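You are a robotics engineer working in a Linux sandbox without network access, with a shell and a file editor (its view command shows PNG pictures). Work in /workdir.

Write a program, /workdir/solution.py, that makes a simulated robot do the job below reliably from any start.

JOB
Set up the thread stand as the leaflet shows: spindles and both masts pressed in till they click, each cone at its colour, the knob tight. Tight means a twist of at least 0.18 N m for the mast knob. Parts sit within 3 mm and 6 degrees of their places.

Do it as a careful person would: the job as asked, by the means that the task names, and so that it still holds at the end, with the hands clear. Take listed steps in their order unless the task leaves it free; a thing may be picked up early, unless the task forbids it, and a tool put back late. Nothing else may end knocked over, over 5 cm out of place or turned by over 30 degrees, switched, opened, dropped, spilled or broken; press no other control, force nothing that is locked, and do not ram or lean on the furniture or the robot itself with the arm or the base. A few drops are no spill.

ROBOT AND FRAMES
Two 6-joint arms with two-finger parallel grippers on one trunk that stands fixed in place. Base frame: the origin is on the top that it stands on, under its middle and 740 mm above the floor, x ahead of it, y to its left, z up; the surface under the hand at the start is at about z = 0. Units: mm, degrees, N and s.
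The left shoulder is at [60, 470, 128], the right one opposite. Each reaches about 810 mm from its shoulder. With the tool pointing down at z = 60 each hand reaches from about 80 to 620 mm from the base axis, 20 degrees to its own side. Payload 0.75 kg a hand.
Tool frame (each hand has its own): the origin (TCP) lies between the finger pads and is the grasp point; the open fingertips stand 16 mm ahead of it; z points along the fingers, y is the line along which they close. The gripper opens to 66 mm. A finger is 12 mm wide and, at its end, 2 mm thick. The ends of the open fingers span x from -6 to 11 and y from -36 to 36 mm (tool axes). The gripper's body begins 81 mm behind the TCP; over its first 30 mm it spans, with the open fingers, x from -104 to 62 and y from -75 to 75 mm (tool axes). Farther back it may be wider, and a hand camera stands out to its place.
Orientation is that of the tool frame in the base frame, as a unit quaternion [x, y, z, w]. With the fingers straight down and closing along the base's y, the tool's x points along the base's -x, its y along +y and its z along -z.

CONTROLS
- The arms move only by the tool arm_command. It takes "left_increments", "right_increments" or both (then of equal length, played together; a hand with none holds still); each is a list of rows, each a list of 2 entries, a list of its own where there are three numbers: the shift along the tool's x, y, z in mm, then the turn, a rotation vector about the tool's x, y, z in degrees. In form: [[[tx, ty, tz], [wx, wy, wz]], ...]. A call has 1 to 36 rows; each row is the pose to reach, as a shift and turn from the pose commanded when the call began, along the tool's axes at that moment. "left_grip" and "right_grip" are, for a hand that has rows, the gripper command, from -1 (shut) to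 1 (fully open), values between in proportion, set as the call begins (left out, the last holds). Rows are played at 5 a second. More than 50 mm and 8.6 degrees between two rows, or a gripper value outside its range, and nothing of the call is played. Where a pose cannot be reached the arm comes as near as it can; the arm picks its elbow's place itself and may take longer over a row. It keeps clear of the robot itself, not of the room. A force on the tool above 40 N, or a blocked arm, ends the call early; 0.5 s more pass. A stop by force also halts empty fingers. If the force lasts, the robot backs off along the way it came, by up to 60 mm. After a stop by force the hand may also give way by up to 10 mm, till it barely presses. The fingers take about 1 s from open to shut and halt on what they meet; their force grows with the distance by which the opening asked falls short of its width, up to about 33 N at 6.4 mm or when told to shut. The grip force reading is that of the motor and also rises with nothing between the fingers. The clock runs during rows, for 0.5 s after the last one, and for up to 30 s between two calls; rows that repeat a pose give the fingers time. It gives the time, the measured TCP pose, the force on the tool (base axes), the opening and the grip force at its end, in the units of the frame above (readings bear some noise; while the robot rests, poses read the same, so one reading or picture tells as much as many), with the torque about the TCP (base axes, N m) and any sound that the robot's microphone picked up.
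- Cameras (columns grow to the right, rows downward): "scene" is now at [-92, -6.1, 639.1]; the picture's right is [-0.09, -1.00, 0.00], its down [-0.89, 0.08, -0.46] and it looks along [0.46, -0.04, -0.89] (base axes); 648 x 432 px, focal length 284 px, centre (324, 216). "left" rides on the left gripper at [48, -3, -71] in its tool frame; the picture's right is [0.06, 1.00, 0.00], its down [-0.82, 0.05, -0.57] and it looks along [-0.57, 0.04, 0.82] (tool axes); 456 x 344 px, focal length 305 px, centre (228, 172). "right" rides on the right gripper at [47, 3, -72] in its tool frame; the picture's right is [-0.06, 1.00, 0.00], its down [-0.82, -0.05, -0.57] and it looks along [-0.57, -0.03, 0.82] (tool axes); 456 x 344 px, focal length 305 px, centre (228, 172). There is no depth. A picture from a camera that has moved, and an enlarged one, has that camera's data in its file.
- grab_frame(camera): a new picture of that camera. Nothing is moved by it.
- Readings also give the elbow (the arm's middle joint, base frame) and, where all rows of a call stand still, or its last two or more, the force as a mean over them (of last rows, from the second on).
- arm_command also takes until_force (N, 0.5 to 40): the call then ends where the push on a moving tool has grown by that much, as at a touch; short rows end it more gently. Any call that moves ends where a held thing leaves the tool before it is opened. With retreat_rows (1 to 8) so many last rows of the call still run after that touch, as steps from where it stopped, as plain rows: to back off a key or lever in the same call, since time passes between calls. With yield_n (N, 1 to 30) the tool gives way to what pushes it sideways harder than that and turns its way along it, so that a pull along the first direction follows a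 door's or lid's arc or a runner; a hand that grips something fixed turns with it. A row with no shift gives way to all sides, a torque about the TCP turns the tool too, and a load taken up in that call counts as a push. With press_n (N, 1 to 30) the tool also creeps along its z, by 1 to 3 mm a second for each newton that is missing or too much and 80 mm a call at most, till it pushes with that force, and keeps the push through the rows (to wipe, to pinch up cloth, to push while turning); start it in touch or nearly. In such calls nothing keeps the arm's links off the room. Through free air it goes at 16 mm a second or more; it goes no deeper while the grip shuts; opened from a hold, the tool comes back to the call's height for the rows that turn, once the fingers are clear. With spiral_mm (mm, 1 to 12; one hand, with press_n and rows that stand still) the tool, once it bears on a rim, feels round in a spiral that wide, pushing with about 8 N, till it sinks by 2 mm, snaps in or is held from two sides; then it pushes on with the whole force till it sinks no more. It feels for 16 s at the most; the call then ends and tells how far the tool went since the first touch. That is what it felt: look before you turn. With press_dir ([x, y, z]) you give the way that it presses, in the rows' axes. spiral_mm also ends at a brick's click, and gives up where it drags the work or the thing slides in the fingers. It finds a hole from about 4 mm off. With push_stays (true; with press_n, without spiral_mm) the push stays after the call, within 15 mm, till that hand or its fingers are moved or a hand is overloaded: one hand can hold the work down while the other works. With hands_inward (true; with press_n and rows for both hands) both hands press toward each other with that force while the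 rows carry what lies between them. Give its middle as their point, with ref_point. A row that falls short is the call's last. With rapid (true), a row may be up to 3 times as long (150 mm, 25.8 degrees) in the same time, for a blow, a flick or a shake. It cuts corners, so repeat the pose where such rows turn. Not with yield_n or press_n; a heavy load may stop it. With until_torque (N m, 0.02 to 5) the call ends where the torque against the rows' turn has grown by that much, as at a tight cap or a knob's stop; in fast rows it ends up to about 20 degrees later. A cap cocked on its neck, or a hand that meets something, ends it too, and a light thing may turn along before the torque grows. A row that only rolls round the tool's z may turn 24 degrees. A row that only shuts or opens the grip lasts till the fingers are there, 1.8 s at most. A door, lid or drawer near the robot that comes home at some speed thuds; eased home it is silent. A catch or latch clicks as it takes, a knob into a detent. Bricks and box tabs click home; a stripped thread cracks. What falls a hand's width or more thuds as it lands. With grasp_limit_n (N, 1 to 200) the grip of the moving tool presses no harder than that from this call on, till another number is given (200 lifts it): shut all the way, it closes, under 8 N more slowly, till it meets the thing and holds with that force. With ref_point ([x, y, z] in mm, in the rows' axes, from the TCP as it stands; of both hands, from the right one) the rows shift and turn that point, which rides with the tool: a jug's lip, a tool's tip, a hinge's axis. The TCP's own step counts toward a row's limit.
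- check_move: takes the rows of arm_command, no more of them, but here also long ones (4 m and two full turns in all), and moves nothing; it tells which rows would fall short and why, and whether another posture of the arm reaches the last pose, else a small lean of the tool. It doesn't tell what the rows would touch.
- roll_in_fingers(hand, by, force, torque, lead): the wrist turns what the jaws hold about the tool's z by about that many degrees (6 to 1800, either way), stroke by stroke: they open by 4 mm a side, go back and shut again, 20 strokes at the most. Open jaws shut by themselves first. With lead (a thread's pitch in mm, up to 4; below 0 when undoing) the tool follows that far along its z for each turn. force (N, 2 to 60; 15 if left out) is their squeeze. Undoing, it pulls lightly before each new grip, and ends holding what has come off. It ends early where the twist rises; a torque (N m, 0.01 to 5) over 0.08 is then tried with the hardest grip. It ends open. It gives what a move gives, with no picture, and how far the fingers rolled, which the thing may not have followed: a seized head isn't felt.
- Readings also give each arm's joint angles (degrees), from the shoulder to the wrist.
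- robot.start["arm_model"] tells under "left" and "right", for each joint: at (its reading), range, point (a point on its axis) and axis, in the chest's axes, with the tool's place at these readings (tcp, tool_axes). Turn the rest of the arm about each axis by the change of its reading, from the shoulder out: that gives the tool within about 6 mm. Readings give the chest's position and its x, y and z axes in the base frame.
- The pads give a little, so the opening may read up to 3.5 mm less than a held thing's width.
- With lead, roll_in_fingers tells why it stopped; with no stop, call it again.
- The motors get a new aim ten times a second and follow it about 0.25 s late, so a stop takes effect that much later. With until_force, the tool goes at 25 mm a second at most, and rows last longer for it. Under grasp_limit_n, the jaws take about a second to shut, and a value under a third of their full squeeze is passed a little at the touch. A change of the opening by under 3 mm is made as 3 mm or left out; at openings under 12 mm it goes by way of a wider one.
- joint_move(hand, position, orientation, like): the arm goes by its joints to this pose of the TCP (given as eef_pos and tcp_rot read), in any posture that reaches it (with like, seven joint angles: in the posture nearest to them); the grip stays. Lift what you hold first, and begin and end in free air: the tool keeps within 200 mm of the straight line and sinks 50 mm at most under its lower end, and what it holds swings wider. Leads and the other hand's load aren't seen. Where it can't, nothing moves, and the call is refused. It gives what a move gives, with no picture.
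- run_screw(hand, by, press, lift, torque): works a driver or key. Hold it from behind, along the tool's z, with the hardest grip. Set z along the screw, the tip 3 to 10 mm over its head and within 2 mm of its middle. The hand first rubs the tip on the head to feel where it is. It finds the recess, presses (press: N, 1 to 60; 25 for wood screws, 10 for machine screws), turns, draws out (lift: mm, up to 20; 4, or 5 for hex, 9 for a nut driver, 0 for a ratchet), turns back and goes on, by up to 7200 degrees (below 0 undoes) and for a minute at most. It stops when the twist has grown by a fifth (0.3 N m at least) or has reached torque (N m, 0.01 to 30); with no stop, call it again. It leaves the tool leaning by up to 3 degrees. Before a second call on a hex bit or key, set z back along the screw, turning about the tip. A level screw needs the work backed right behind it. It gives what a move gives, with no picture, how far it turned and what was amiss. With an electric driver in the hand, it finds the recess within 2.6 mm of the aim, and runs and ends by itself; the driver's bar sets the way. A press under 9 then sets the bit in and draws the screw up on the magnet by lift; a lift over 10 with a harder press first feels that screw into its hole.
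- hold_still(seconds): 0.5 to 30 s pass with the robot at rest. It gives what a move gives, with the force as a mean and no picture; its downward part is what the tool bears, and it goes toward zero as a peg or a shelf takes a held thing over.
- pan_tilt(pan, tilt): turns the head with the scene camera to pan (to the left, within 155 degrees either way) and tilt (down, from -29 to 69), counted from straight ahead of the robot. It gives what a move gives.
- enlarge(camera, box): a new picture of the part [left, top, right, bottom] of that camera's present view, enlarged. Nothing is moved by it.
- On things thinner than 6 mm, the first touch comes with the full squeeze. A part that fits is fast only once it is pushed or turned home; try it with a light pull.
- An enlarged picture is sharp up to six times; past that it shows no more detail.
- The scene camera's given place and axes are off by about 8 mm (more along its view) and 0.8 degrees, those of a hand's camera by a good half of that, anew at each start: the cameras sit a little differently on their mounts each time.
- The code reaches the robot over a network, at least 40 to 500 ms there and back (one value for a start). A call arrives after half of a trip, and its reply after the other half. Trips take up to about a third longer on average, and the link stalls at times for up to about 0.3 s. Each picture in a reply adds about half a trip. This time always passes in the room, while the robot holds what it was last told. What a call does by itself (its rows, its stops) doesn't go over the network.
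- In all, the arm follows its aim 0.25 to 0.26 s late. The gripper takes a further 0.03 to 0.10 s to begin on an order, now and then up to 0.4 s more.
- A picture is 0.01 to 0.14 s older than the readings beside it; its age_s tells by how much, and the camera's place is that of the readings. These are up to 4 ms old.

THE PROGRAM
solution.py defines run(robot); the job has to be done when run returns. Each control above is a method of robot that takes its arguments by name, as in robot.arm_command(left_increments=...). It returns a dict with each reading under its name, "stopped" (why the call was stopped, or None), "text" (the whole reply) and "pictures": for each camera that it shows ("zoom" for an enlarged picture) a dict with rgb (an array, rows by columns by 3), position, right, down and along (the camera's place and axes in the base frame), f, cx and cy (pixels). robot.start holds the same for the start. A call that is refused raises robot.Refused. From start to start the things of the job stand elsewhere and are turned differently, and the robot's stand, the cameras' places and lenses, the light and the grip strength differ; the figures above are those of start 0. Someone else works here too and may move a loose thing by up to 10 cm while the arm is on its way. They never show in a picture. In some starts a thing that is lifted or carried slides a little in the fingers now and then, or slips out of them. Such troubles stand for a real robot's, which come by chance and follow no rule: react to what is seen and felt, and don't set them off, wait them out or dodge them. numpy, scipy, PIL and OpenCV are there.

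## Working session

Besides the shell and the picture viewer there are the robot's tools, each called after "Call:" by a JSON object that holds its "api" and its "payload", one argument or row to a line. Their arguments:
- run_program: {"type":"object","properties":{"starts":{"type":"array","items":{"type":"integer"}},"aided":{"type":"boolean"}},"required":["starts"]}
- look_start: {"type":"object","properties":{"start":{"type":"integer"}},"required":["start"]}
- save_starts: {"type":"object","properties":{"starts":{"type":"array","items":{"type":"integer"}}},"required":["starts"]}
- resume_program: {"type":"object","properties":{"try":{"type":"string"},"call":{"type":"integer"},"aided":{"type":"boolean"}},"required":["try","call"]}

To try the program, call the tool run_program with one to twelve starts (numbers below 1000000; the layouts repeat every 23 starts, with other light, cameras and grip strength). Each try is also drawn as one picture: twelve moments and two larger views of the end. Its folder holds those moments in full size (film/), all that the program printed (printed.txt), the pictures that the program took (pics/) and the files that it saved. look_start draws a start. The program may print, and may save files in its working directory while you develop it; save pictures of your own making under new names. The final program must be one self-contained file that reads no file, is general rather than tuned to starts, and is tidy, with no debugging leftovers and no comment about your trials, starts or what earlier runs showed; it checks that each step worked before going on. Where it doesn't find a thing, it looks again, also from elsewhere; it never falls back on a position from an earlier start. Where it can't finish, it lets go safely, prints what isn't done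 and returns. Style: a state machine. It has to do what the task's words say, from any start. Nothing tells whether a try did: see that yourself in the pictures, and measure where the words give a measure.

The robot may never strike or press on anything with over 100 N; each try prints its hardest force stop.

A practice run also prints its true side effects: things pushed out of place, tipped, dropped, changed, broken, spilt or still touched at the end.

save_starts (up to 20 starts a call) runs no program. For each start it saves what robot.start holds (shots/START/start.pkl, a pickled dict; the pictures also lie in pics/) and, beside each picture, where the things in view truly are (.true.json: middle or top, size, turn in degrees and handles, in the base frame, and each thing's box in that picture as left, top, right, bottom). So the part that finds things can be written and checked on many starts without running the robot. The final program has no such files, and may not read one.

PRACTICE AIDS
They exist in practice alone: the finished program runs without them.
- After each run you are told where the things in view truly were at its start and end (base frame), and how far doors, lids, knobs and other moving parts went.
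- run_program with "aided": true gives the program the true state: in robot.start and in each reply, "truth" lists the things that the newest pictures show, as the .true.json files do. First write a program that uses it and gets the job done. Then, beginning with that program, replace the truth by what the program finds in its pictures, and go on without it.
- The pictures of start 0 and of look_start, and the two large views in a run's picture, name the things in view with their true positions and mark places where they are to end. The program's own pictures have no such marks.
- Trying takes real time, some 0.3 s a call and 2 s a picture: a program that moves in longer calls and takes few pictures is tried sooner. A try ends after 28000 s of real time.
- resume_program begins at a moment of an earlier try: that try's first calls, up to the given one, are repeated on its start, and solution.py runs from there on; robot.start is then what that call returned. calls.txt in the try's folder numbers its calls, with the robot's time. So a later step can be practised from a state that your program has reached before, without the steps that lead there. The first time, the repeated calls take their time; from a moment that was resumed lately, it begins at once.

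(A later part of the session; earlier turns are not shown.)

```bash
cd /workdir; ls; wc -l src/*; cat src/a_core.py
```

```text
cal.pkl
cal2.pkl
mont.py
mounts.pkl
off.py
pics
pnp.pkl
pnp2.pkl
runs
shots
solution.py
src
start0
t_base.py
t_cal.py
t_cal2.py
t_fin.py
t_fric.py
t_geo.py
t_kin.py
t_list.py
t_wall.py
tl.py
view
  160 src/a_core.py
  204 src/b_fit.py
   35 src/c_shapes.py
   74 src/d_rig.py
   15 src/kin0.py
   77 src/v0.py
   39 src/xlib.py
  604 total
"""Sets up the overlock thread stand as its leaflet shows.

The program finds the parts with the scene camera, calibrates both arms on the stand's
base, slides the base to where the arms can work on it, and fits the parts in the
leaflet's order. Lengths are in mm and angles in radians; poses are 4 x 4 matrices.
"""
import itertools

import cv2
import numpy as np
from scipy.optimize import least_squares
from scipy.spatial.transform import Rotation

DEG = np.pi / 180
UP = np.array([0.0, 0.0, 1.0])
HANDS = ("left", "right")
np.set_printoptions(precision=2, suppress=True, linewidth=170)  #DEV
LOG = open("log.txt", "w") if __name__ != "offline" else None  #DEV
def log(*a): print(*a, file=LOG, flush=True)  #DEV


class Setback(Exception):
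    """A step did not work; the state machine looks again and has another go."""


# ---------------------------------------------------------------- geometry

def turn(rotvec):
    return cv2.Rodrigues(np.array(rotvec, float))[0]


def rotvec(R):
    return Rotation.from_matrix(R[:3, :3]).as_rotvec()


def rot_z(a):
    c, s = np.cos(a), np.sin(a)
    return np.array([[c, -s, 0], [s, c, 0], [0, 0, 1]])


def rot_y(a):
    c, s = np.cos(a), np.sin(a)
    return np.array([[c, 0, s], [0, 1, 0], [-s, 0, c]])


def pose(p=(0, 0, 0), R=np.eye(3)):
    T = np.eye(4)
    T[:3, :3], T[:3, 3] = R, p
    return T


def flat(x, y, yaw=0.0, z=0.0):
    return pose((x, y, z), rot_z(yaw))


def inv(T):
    return pose(-T[:3, :3].T @ T[:3, 3], T[:3, :3].T)


def apply(T, points):
    return np.asarray(points, float) @ T[:3, :3].T + T[:3, 3]


def shifted(T, by):
    return pose(by) @ T


def nudge(x):
    """The pose of a shift x[:3] and a rotation vector x[3:]."""
    return pose(x[:3], turn(x[3:]))


def twist(T):
    return np.r_[T[:3, 3], rotvec(T)]


def yaw_of(T):
    return np.arctan2(T[1, 0], T[0, 0])


def lean_of(T):
    return np.arccos(np.clip(T[2, 2], -1, 1))


def wrap(a, period=2 * np.pi):
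    return (a + period / 2) % period - period / 2


def norm(v):
    return np.linalg.norm(v, axis=-1)


def gap(A, B):
    """Distance between two poses, seen from above."""
    return norm(A[:2, 3] - B[:2, 3])


def tool_down(p, heading, tilt=0.0):
    """The tool at p, its camera looking along heading, its fingers tilted that way."""
    return pose(p, rot_z(heading) @ rot_y(np.pi - tilt))


def heading_of(T):
    return np.arctan2(-T[0, 1], T[1, 1])


# ---------------------------------------------------------------- arm kinematics

SHOULDER = {"left": np.array([60.0, 470.0, 128.0]), "right": np.array([60.0, -470.0, 128.0])}
UPPER_ARM = np.array([59.55, 0.0, 300.0])
FOREARM, HAND = 300.0, 199.73
JOINT_LOW = np.array([-150, -70, 24, -120, 12, -163]) * DEG
JOINT_HIGH = np.array([150, 66, 168, 120, 120, 163]) * DEG


def links(hand, q):
    """Where the upper arm's corner, the elbow and the wrist are, and the tool's pose."""
    R = rot_z(q[0]) @ rot_y(q[1])
    corner = SHOULDER[hand] + R[:, 2] * UPPER_ARM[2]
    elbow = SHOULDER[hand] + R @ UPPER_ARM
    R = R @ rot_y(q[2])
    wrist = elbow + R[:, 2] * FOREARM
    R = R @ rot_z(q[3]) @ rot_y(q[4]) @ rot_z(q[5])
    return corner, elbow, wrist, pose(wrist + R[:, 2] * HAND, R)


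def forward(hand, q):
    return links(hand, q)[3]


def inverse(hand, T):
    """Joint angles for a tool pose, elbow up; None beyond the arm's reach."""
    w = T[:3, 3] - T[:3, 2] * HAND - SHOULDER[hand]
    upper, d = norm(UPPER_ARM), norm(w)
    if not 20 < d < upper + FOREARM:
        return None
    bend = np.arctan2(UPPER_ARM[0], UPPER_ARM[2])
    waist = np.arctan2(w[1], w[0])
    shoulder = (np.arctan2(norm(w[:2]), w[2]) - bend
                - np.arccos((upper ** 2 + d ** 2 - FOREARM ** 2) / (2 * upper * d)))
    elbow = np.pi + bend - np.arccos((upper ** 2 + FOREARM ** 2 - d ** 2) / (2 * upper * FOREARM))
    M = (rot_z(waist) @ rot_y(shoulder + elbow)).T @ T[:3, :3]
    return np.array([waist, shoulder, elbow, np.arctan2(M[1, 2], M[0, 2]),
                     np.arccos(np.clip(M[2, 2], -1, 1)), np.arctan2(M[2, 1], -M[2, 0])])


def joint_margin(q):
    """How far the joints are from the ends of their working ranges."""
    return -np.pi if q is None else min((q - JOINT_LOW).min(), (JOINT_HIGH - q).min())


def joint_friction(hand, q):
    """How far each joint sags under its aim, and how far it trails it when it moves."""
    _, elbow, wrist, T = links(hand, q)
    out = rot_z(q[0])[:, 0]
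    reach = [(p - SHOULDER[hand]) @ out for p in (elbow, wrist, T[:3, 3])]
    load = np.dot(reach, [0.0091, 0.0084, 0.0029])
    sag = np.array([0, -0.1 - 0.2 * load, -0.3, 0, 0, 0])
    trail = np.array([0.13, 0.68 + 0.075 * abs(load), 0.3, 0.16, 0.26, 0.15])
    return sag * DEG, trail * DEG
```

```bash
cd /workdir; cat src/b_fit.py src/c_shapes.py src/d_rig.py; cat off.py tl.py mont.py
```

```text
# ---------------------------------------------------------------- fitting outlines to pictures

# What tells a thing's side of an edge from the other side, as weights on log R, G, B.
BRIGHT = np.ones(3) / 3
DARK = -BRIGHT
NOT_GREEN = np.array([1.0, -2.0, 1.0])
RED = np.array([0.7, -0.7, 0.0])
ANY = np.zeros(3)


class View:
    """A picture, with the pose that its camera reported and the pose that it really had."""

    def __init__(self, picture, camera):
        self.camera, self.rgb, self.f = camera, picture["rgb"], picture["f"]
        u, _, vt = np.linalg.svd(np.array([picture[k] for k in ("right", "down", "along")]).T)
        self.reported = self.pose = pose(picture["position"], u @ vt)
        self.centre = np.array([picture["cx"], picture["cy"]])
        self.size = np.array(self.rgb.shape[1::-1])
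        self.hidden = np.zeros(self.rgb.shape[:2], bool)
        self.blurred = {}

    def soft(self, sigma):
        if sigma not in self.blurred:
            self.blurred[sigma] = np.log(cv2.GaussianBlur(self.rgb.astype("f4"), (0, 0), sigma) + 30)
        return self.blurred[sigma]

    def pixels(self, in_camera):
        return in_camera[..., :2] / np.maximum(in_camera[..., 2:], 1) * self.f + self.centre

    def project(self, points):
        return self.pixels(apply(inv(self.pose), points))

    def on_plane(self, uv, z):
        """The points at height z that these pixels show."""
        xy = (np.asarray(uv, float) - self.centre) / self.f
        rays = np.concatenate([xy, np.ones_like(xy[..., :1])], -1) @ self.pose[:3, :3].T
        return self.pose[:3, 3] + rays * (z - self.pose[2, 3]) / np.minimum(rays[..., 2:], -1e-3)

    def sees(self, uv):
        i = np.clip(uv, 0, self.size - 1).astype(int)
        return ((uv > 3) & (uv < self.size - 3)).all(-1) & ~self.hidden[i[..., 1], i[..., 0]]

    def sample(self, uv, sigma):
        return sample(self.soft(sigma), uv)


def sample(image, uv):
    points = (uv - 0.5).astype("f4").reshape(-1, 2)
    padded = np.pad(points, ((0, -len(points) % 256), (0, 0))).reshape(-1, 256, 2)
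    values = cv2.remap(image, padded, None, cv2.INTER_LINEAR, borderMode=cv2.BORDER_REPLICATE)
    return values.reshape((-1,) + image.shape[2:])[:len(points)].reshape(uv.shape[:-1] + image.shape[2:])


class Outline:
    """Points on the edges of a thing that can be seen from eye, in the thing's frame."""

    def __init__(self, eye):
        self.eye, self.rows = eye, []

    def add(self, points, along, outward, contrast, shown=True):
        rows = np.hstack(np.broadcast_arrays(points, along, outward, contrast))
        self.rows.append(rows[np.broadcast_to(shown, len(rows))])

    def line(self, a, b, outward, contrast, n):
        a, b = np.array(a, float), np.array(b, float)
        steps = (np.arange(n)[:, None] + 0.7) / (n + 0.4)
        self.add(a + (b - a) * steps, (b - a) / norm(b - a), outward, contrast)

    def ring(self, centre, radius, contrast, n, facing=(-2, 2)):
        """A level circle, as far as its cosine towards the eye lies within facing."""
        a = np.arange(n) * 2 * np.pi / n
        out = np.c_[np.cos(a), np.sin(a), np.zeros(n)]
        points = np.add(centre, radius * out)
        sight = (self.eye - points)[:, :2]
        cosine = (sight * out[:, :2]).sum(1) / (norm(sight) + 1e-9)
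        self.add(points, np.cross(UP, out), out, contrast, (cosine > facing[0]) & (cosine < facing[1]))

    def flanks(self, r0, z0, r1, z1, contrast, n):
        """The two silhouette lines of a cone round the z axis."""
        cosine = (r0 + (r1 - r0) / (z1 - z0) * (self.eye[2] - z0)) / (norm(self.eye[:2]) + 1e-9)
        if abs(cosine) < 0.95:
            for side in (-1, 1):
                out = rot_z(np.arctan2(self.eye[1], self.eye[0]) + side * np.arccos(cosine))[:, 0]
                self.line(out * r0 + UP * z0, out * r1 + UP * z1, out, contrast, n)

    def rectangle(self, centre, half, contrast, spacing, near=True, far=True):
        """A level rectangle; near and far choose the sides that face the eye or face away."""
        for axis, side in itertools.product((0, 1), (-1, 1)):
            out, along = np.eye(3)[axis] * side, np.eye(3)[1 - axis] * half[1 - axis]
            middle = np.add(centre, out * half[axis])
            if near if (self.eye - middle) @ out > 0 else far:
                n = max(3, round(2 * half[1 - axis] / spacing))
                self.line(middle - along, middle + along, out, contrast, n)

    def post(self, half, z0, z1, contrast, n):
        """The two silhouette edges of an upright square bar."""
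        for sx, sy in itertools.product((-1, 1), (-1, 1)):
            if (self.eye[0] * sx > half) != (self.eye[1] * sy > half):
                out = np.array([sx, sy, 0.0])
                self.line(out * half + UP * z0, out * half + UP * z1, out, contrast, n)


def outline_in(view, shape, T):
    """A shape's edge points at pose T that the view shows: points, pixels, normals, contrasts."""
    M = inv(view.pose) @ T
    outline = Outline(inv(M)[:3, 3])
    shape(outline)
    points, along, out, contrast = np.split(np.vstack(outline.rows), 4, axis=1)
    in_camera = apply(M, points)
    uv = view.pixels(in_camera)
    normal = (view.pixels(apply(M, points + 0.1 * along)) - uv)[:, ::-1] * [1, -1]
    normal /= norm(normal)[:, None] + 1e-9
    normal *= np.where(((view.pixels(apply(M, points + 0.1 * out)) - uv) * normal).sum(1) < 0, -1, 1)[:, None]
    shown = view.sees(uv) & (in_camera[:, 2] > 20)
    return points[shown], uv[shown], normal[shown], contrast[shown]


def edge_strength(step, contrast):
    return np.where(contrast.any(-1), (step * contrast).sum(-1), 0.58 * norm(step))


def nearest_edges(view, uv, normal, contrast, reach):
    """How far along each normal the best edge lies, in pixels, and how strong it is."""
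    step = 1.0 if reach <= 6 else 2.0 if reach <= 16 else 3.0
    t = np.arange(-np.ceil(reach / step) - 2, np.ceil(reach / step) + 3) * step
    across = (normal[:, ::-1] * [1, -1])[:, None, None] * (np.array([-1.5, 0, 1.5]) * step)[:, None]
    profile = view.sample(uv[:, None, None] + normal[:, None, None] * t[:, None, None] + across, 0.7 * step).mean(2)
    s = edge_strength(profile[:, :-2] - profile[:, 2:], contrast[:, None])
    middle, t = s[:, 1:-1], t[2:-2]
    peak = (middle >= s[:, :-2]) & (middle > s[:, 2:]) & (middle > 0)
    i = np.arange(len(uv))
    j = np.argmax(np.where(peak, np.sqrt(np.abs(middle)) * np.exp(-0.5 * (t / reach) ** 2), -1), 1)
    a, b, c = s[i, j], s[i, j + 1], s[i, j + 2]
    offset = t[j] + step * np.clip(0.5 * (a - c) / np.minimum(a - 2 * b + c, -1e-9), -0.5, 0.5)
    return offset, np.where(peak[i, j], b, 0)


class Fit:
    """A shape's pose fitted to the edges in some views, starting from a guess.

    spread is how far the guess may be off, as shift and turn in the shape's own axes.
    quality is the share of the outline in view that was found, count the number of
    points found, and information the inverse covariance of the pose.
    """

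    def __init__(self, views, shape, guess, spread, reaches=(12, 8, 5, 3, 2, 2), faint=0.03):
        self.pose, self.quality, self.count, self.information = guess, 0.0, 0, np.zeros((6, 6))
        spread = np.asarray(spread, float)
        moved = np.zeros(6)
        for reach in reaches:
            rows = np.vstack([self.measure(view, shape, reach) for view in views])
            shown = len(rows)
            rows = rows[rows[:, 7] > faint]
            if len(rows) < 6:
                self.quality, self.count = 0.0, 0
                return
            J, offset, trust = rows[:, :6] * spread, rows[:, 6], np.minimum(rows[:, 7] / (4 * faint), 1)
            step = np.zeros(6)
            for scale in np.maximum(reach / np.array([2, 3, 4, 5]), 0.5):
                weight = trust / (1 + ((offset - J @ step) / scale) ** 2) ** 2 / (2 * scale) ** 2
                step = np.linalg.solve(J.T @ (J * weight[:, None]) + np.eye(6), J.T @ (weight * offset) - moved)
            moved += step
            self.pose = self.pose @ nudge(step * spread)
            self.count = int((np.abs(offset - J @ step) < 0.6 * max(reach, 2)).sum())
            self.quality = self.count / shown
            self.information = rows[:, :6].T @ (rows[:, :6] * weight[:, None])

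    def measure(self, view, shape, reach):
        points, uv, normal, contrast = outline_in(view, shape, self.pose)
        if not len(points):
            return np.zeros((0, 8))
        M = inv(view.pose) @ self.pose
        c = apply(M, points)
        g = np.c_[normal, -(normal * c[:, :2]).sum(1) / c[:, 2]] * view.f / c[:, 2:] @ M[:3, :3]
        return np.c_[g, np.cross(points, g), np.transpose(nearest_edges(view, uv, normal, contrast, reach))]


def spread(shift, rise=1e-3, lean=1e-5, yaw=1e-5):
    return np.array([shift, shift, rise, lean, lean, yaw])


def best_shift(view, shape, T, span, step=3.0, cap=0.15):
    """The shift of a shape's outline in the picture that meets the most edges, and its score."""
    _, uv, normal, contrast = outline_in(view, shape, T)
    if len(uv) < 8:
        return -1.0, np.zeros(2)
    grid = np.arange(-span, span + 0.1, step)
    shifts = np.stack(np.meshgrid(grid, grid), -1).reshape(-1, 2)
    at, half = uv + shifts[:, None], normal * step * 0.8
    strength = edge_strength(view.sample(at - half, 0.7 * step) - view.sample(at + half, 0.7 * step), contrast)
    scores = (np.clip(strength, -cap / 3, cap) * view.sees(at)).mean(1) / cap
    return scores.max(), shifts[scores.argmax()]


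def swing_into_place(view, shape, T, span, rolls):
    """A guess for a shape's pose that allows for the camera being turned by some degrees."""
    def swung(turned):
        return view.pose @ pose(R=turn(turned)) @ inv(view.pose) @ T
    found = [best_shift(view, shape, swung([0, 0, roll]), span) + (roll,) for roll in rolls]
    _, (du, dv), roll = max(found, key=lambda f: f[0])
    return swung([-dv / view.f, du / view.f, roll])


# ---------------------------------------------------------------- the parts

# The base's frame stands on the table under the mast's socket, with x along the row of seats.
SEATS = (-145.0, -60.0, 60.0, 145.0)
SEAT_RADIUS, SEAT_TOP, PLATE_TOP, SOCKET_TOP = 28.0, 23.2, 11.3, 39.0
TAG_Y = -41.2


def base_shape(o):
    for x in SEATS:
        o.ring((x, 0, SEAT_TOP), SEAT_RADIUS, BRIGHT, 28)
        o.ring((x, 0, SEAT_TOP - 0.5), 3.64, DARK, 10, facing=(-0.3, 2))
        o.rectangle((x, TAG_Y, PLATE_TOP), (19.6, 7.1), ANY, 5)
    o.rectangle((0, -3.45, PLATE_TOP), (184.25, 48.05), BRIGHT, 9, near=False)
    o.rectangle((0, 0, SOCKET_TOP), (14.2, 14.2), BRIGHT, 6)
    o.rectangle((0, 0, SOCKET_TOP), (7.9, 7.9), DARK, 4)


FINGER = dict(ax=8.41, ay=0.97, az=17.24, bx=-1.81, by=0.39, bz=17.01, cx=6.0, cy=0.35, dx=15.97, dy=18.1, ex=-12.75, ey=2.97)


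def finger_corners(opening, side):
    g = type("g", (), FINGER)
    corners = np.array([[g.dx, g.dy, -20], [g.ax, g.ay, g.az], [g.cx, g.cy, g.az], [g.bx, g.by, g.bz], [g.ex, g.ey, -20]])
    return (corners + [0, opening / 2, 0]) * [1, side, 1]


def open_fingers_shape(o):
    for side in (-1, 1):
        outer, tip, front, back, inner = finger_corners(66, side)
        o.line(tip, outer, (1, 0, 1), DARK, 20)
        o.line(front, back, (0, -side, 0), DARK, 8)
        o.line(back, inner, (0, -side, 0), DARK, 20)


# ---------------------------------------------------------------- calibration

class Calibration:
    """Estimates how the cameras and joints differ from their readings, and where the base is.

    Every picture of the base or of the open fingers gives that thing's pose relative to
    the camera; one least-squares problem makes all of them agree.
    """

    SCENE = slice(0, 6)
    JOINTS = {"left": slice(6, 12), "right": slice(18, 24)}
    MOUNT = {"left": slice(12, 18), "right": slice(24, 30)}
    PRIOR = np.r_[9, 9, 12, [0.8 * DEG] * 3,
                  np.tile(np.r_[np.array([1.2, 0.5, 0.5, 3, 2, 2]) * DEG, 4, 4, 4, [0.45 * DEG] * 3], 2)]
    NOISE = np.r_[0.3, 0.3, 0.4, [0.08 * DEG] * 3]

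    def __init__(self, start):
        self.x = np.zeros(len(self.PRIOR))
        self.sightings = []
        self.reported_mount = {hand: inv(read_pose(start, hand)) @ View(start["pictures"][hand], hand).reported
                               for hand in HANDS}

    def offsets(self, hand):
        return self.x[self.JOINTS[hand]]

    def mount(self, hand, x=None):
        return self.reported_mount[hand] @ nudge((self.x if x is None else x)[self.MOUNT[hand]])

    def camera(self, name, reported, x=None):
        """The true pose of a camera that reports this one."""
        x = self.x if x is None else x
        if name == "scene":
            return reported @ nudge(x[self.SCENE])
        q = inverse(name, reported @ inv(self.reported_mount[name]))
        return forward(name, q + x[self.JOINTS[name]]) @ self.mount(name, x)

    def base(self):
        return flat(*self.x[-3:])

    def base_has_moved(self, guess):
        self.x = np.r_[self.x, guess[:2, 3], yaw_of(guess)]

    def add(self, view, fit, of_base=True):
        H = fit.information
        H = H - H @ np.linalg.solve(H + np.diag(self.NOISE ** -2), H)
        values, vectors = np.linalg.eigh(H)
        root = (vectors * np.sqrt(np.maximum(values, 0))).T
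        self.sightings.append((view.camera, view.reported, len(self.x) - 3 if of_base else None,
                               inv(fit.pose) @ view.pose, root))

    def misfit(self, sighting, x):
        name, reported, index, camera_in_thing, root = sighting
        if index is None:
            thing_in_camera = inv(self.mount(name, x))
        else:
            thing_in_camera = inv(self.camera(name, reported, x)) @ flat(*x[index:index + 3])
        return root @ twist(camera_in_thing @ thing_in_camera)

    def solve(self):
        n = len(self.PRIOR)
        scale = np.r_[self.PRIOR, np.tile([20, 20, 5 * DEG], (len(self.x) - n) // 3)]
        centre = np.r_[np.zeros(n), self.x[n:]]

        def residuals(z):
            return np.concatenate([z] + [self.misfit(s, centre + z * scale) for s in self.sightings])
        result = least_squares(residuals, (self.x - centre) / scale, loss="soft_l1", f_scale=2.0, max_nfev=12)
        self.x = centre + result.x * scale
        log("calib", np.array([norm(self.misfit(s, self.x)) for s in self.sightings]).round(1))  #DEV


def read_pose(reading, hand):
    return pose(reading[hand + "_eef_pos"], Rotation.from_quat(reading[hand + "_tcp_rot"]).as_matrix())
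"""offline: load the program's modules"""
import glob as _g
from tl import loadpic,save,pickle,glob,json,os
__name__='offline'
for _f in sorted(_g.glob('/workdir/src/[a-z]_*.py')): exec(compile(open(_f).read(),_f,'exec'))
def draw(v,shape,T,img=None,col=(255,0,0),k=1):
    img=cv2.resize(v.rgb,None,fx=k,fy=k,interpolation=cv2.INTER_CUBIC) if img is None else img
    for p in outline_in(v,shape,T)[1]*k: cv2.circle(img,(int((p[0]-.5)*16),int((p[1]-.5)*16)),13,col,-1,cv2.LINE_AA,4)
    return img
def start(s): return pickle.load(open(f'/workdir/shots/{s}/start.pkl','rb'))
def truth(s): return json.load(open(f'/workdir/shots/{s}/pics/000_scene.true.json'))['things']
"""offline helpers"""
import json,pickle,glob,os,numpy as np,cv2
from scipy.spatial.transform import Rotation as Rot
np.set_printoptions(precision=2,suppress=True,linewidth=170)
def loadpic(f):
    d=json.load(open(f.replace('.png','.json')))
    for k in('position','right','down','along'): d[k]=np.array(d[k])
    d['rgb']=cv2.imread(f)[...,::-1].copy(); return d
def back(p,u,v,z):
    d=p['along']+p['right']*(u-p['cx'])/p['f']+p['down']*(v-p['cy'])/p['f']
    return p['position']+d*(z-p['position'][2])/d[2]
def save(name,tiles,cols):
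    h=max(t.shape[0] for t in tiles);w=max(t.shape[1] for t in tiles)
    M=np.zeros((h*((len(tiles)+cols-1)//cols),w*cols,3),'u1')
    for k,t in enumerate(tiles): M[k//cols*h:k//cols*h+t.shape[0],k%cols*w:k%cols*w+t.shape[1]]=t
    cv2.imwrite(name,M[...,::-1])
import sys
from PIL import Image
# usage: mont.py out cols scale files...
out,cols,sc=sys.argv[1],int(sys.argv[2]),float(sys.argv[3]); fs=sys.argv[4:]
ims=[Image.open(f).convert('RGB') for f in fs]
ims=[i.resize((int(i.width*sc),int(i.height*sc)),Image.LANCZOS) for i in ims]
w=max(i.width for i in ims);h=max(i.height for i in ims)
M=Image.new('RGB',(w*cols,h*((len(ims)+cols-1)//cols)))
for k,i in enumerate(ims): M.paste(i,((k%cols)*w,(k//cols)*h))
M.save(out)
```

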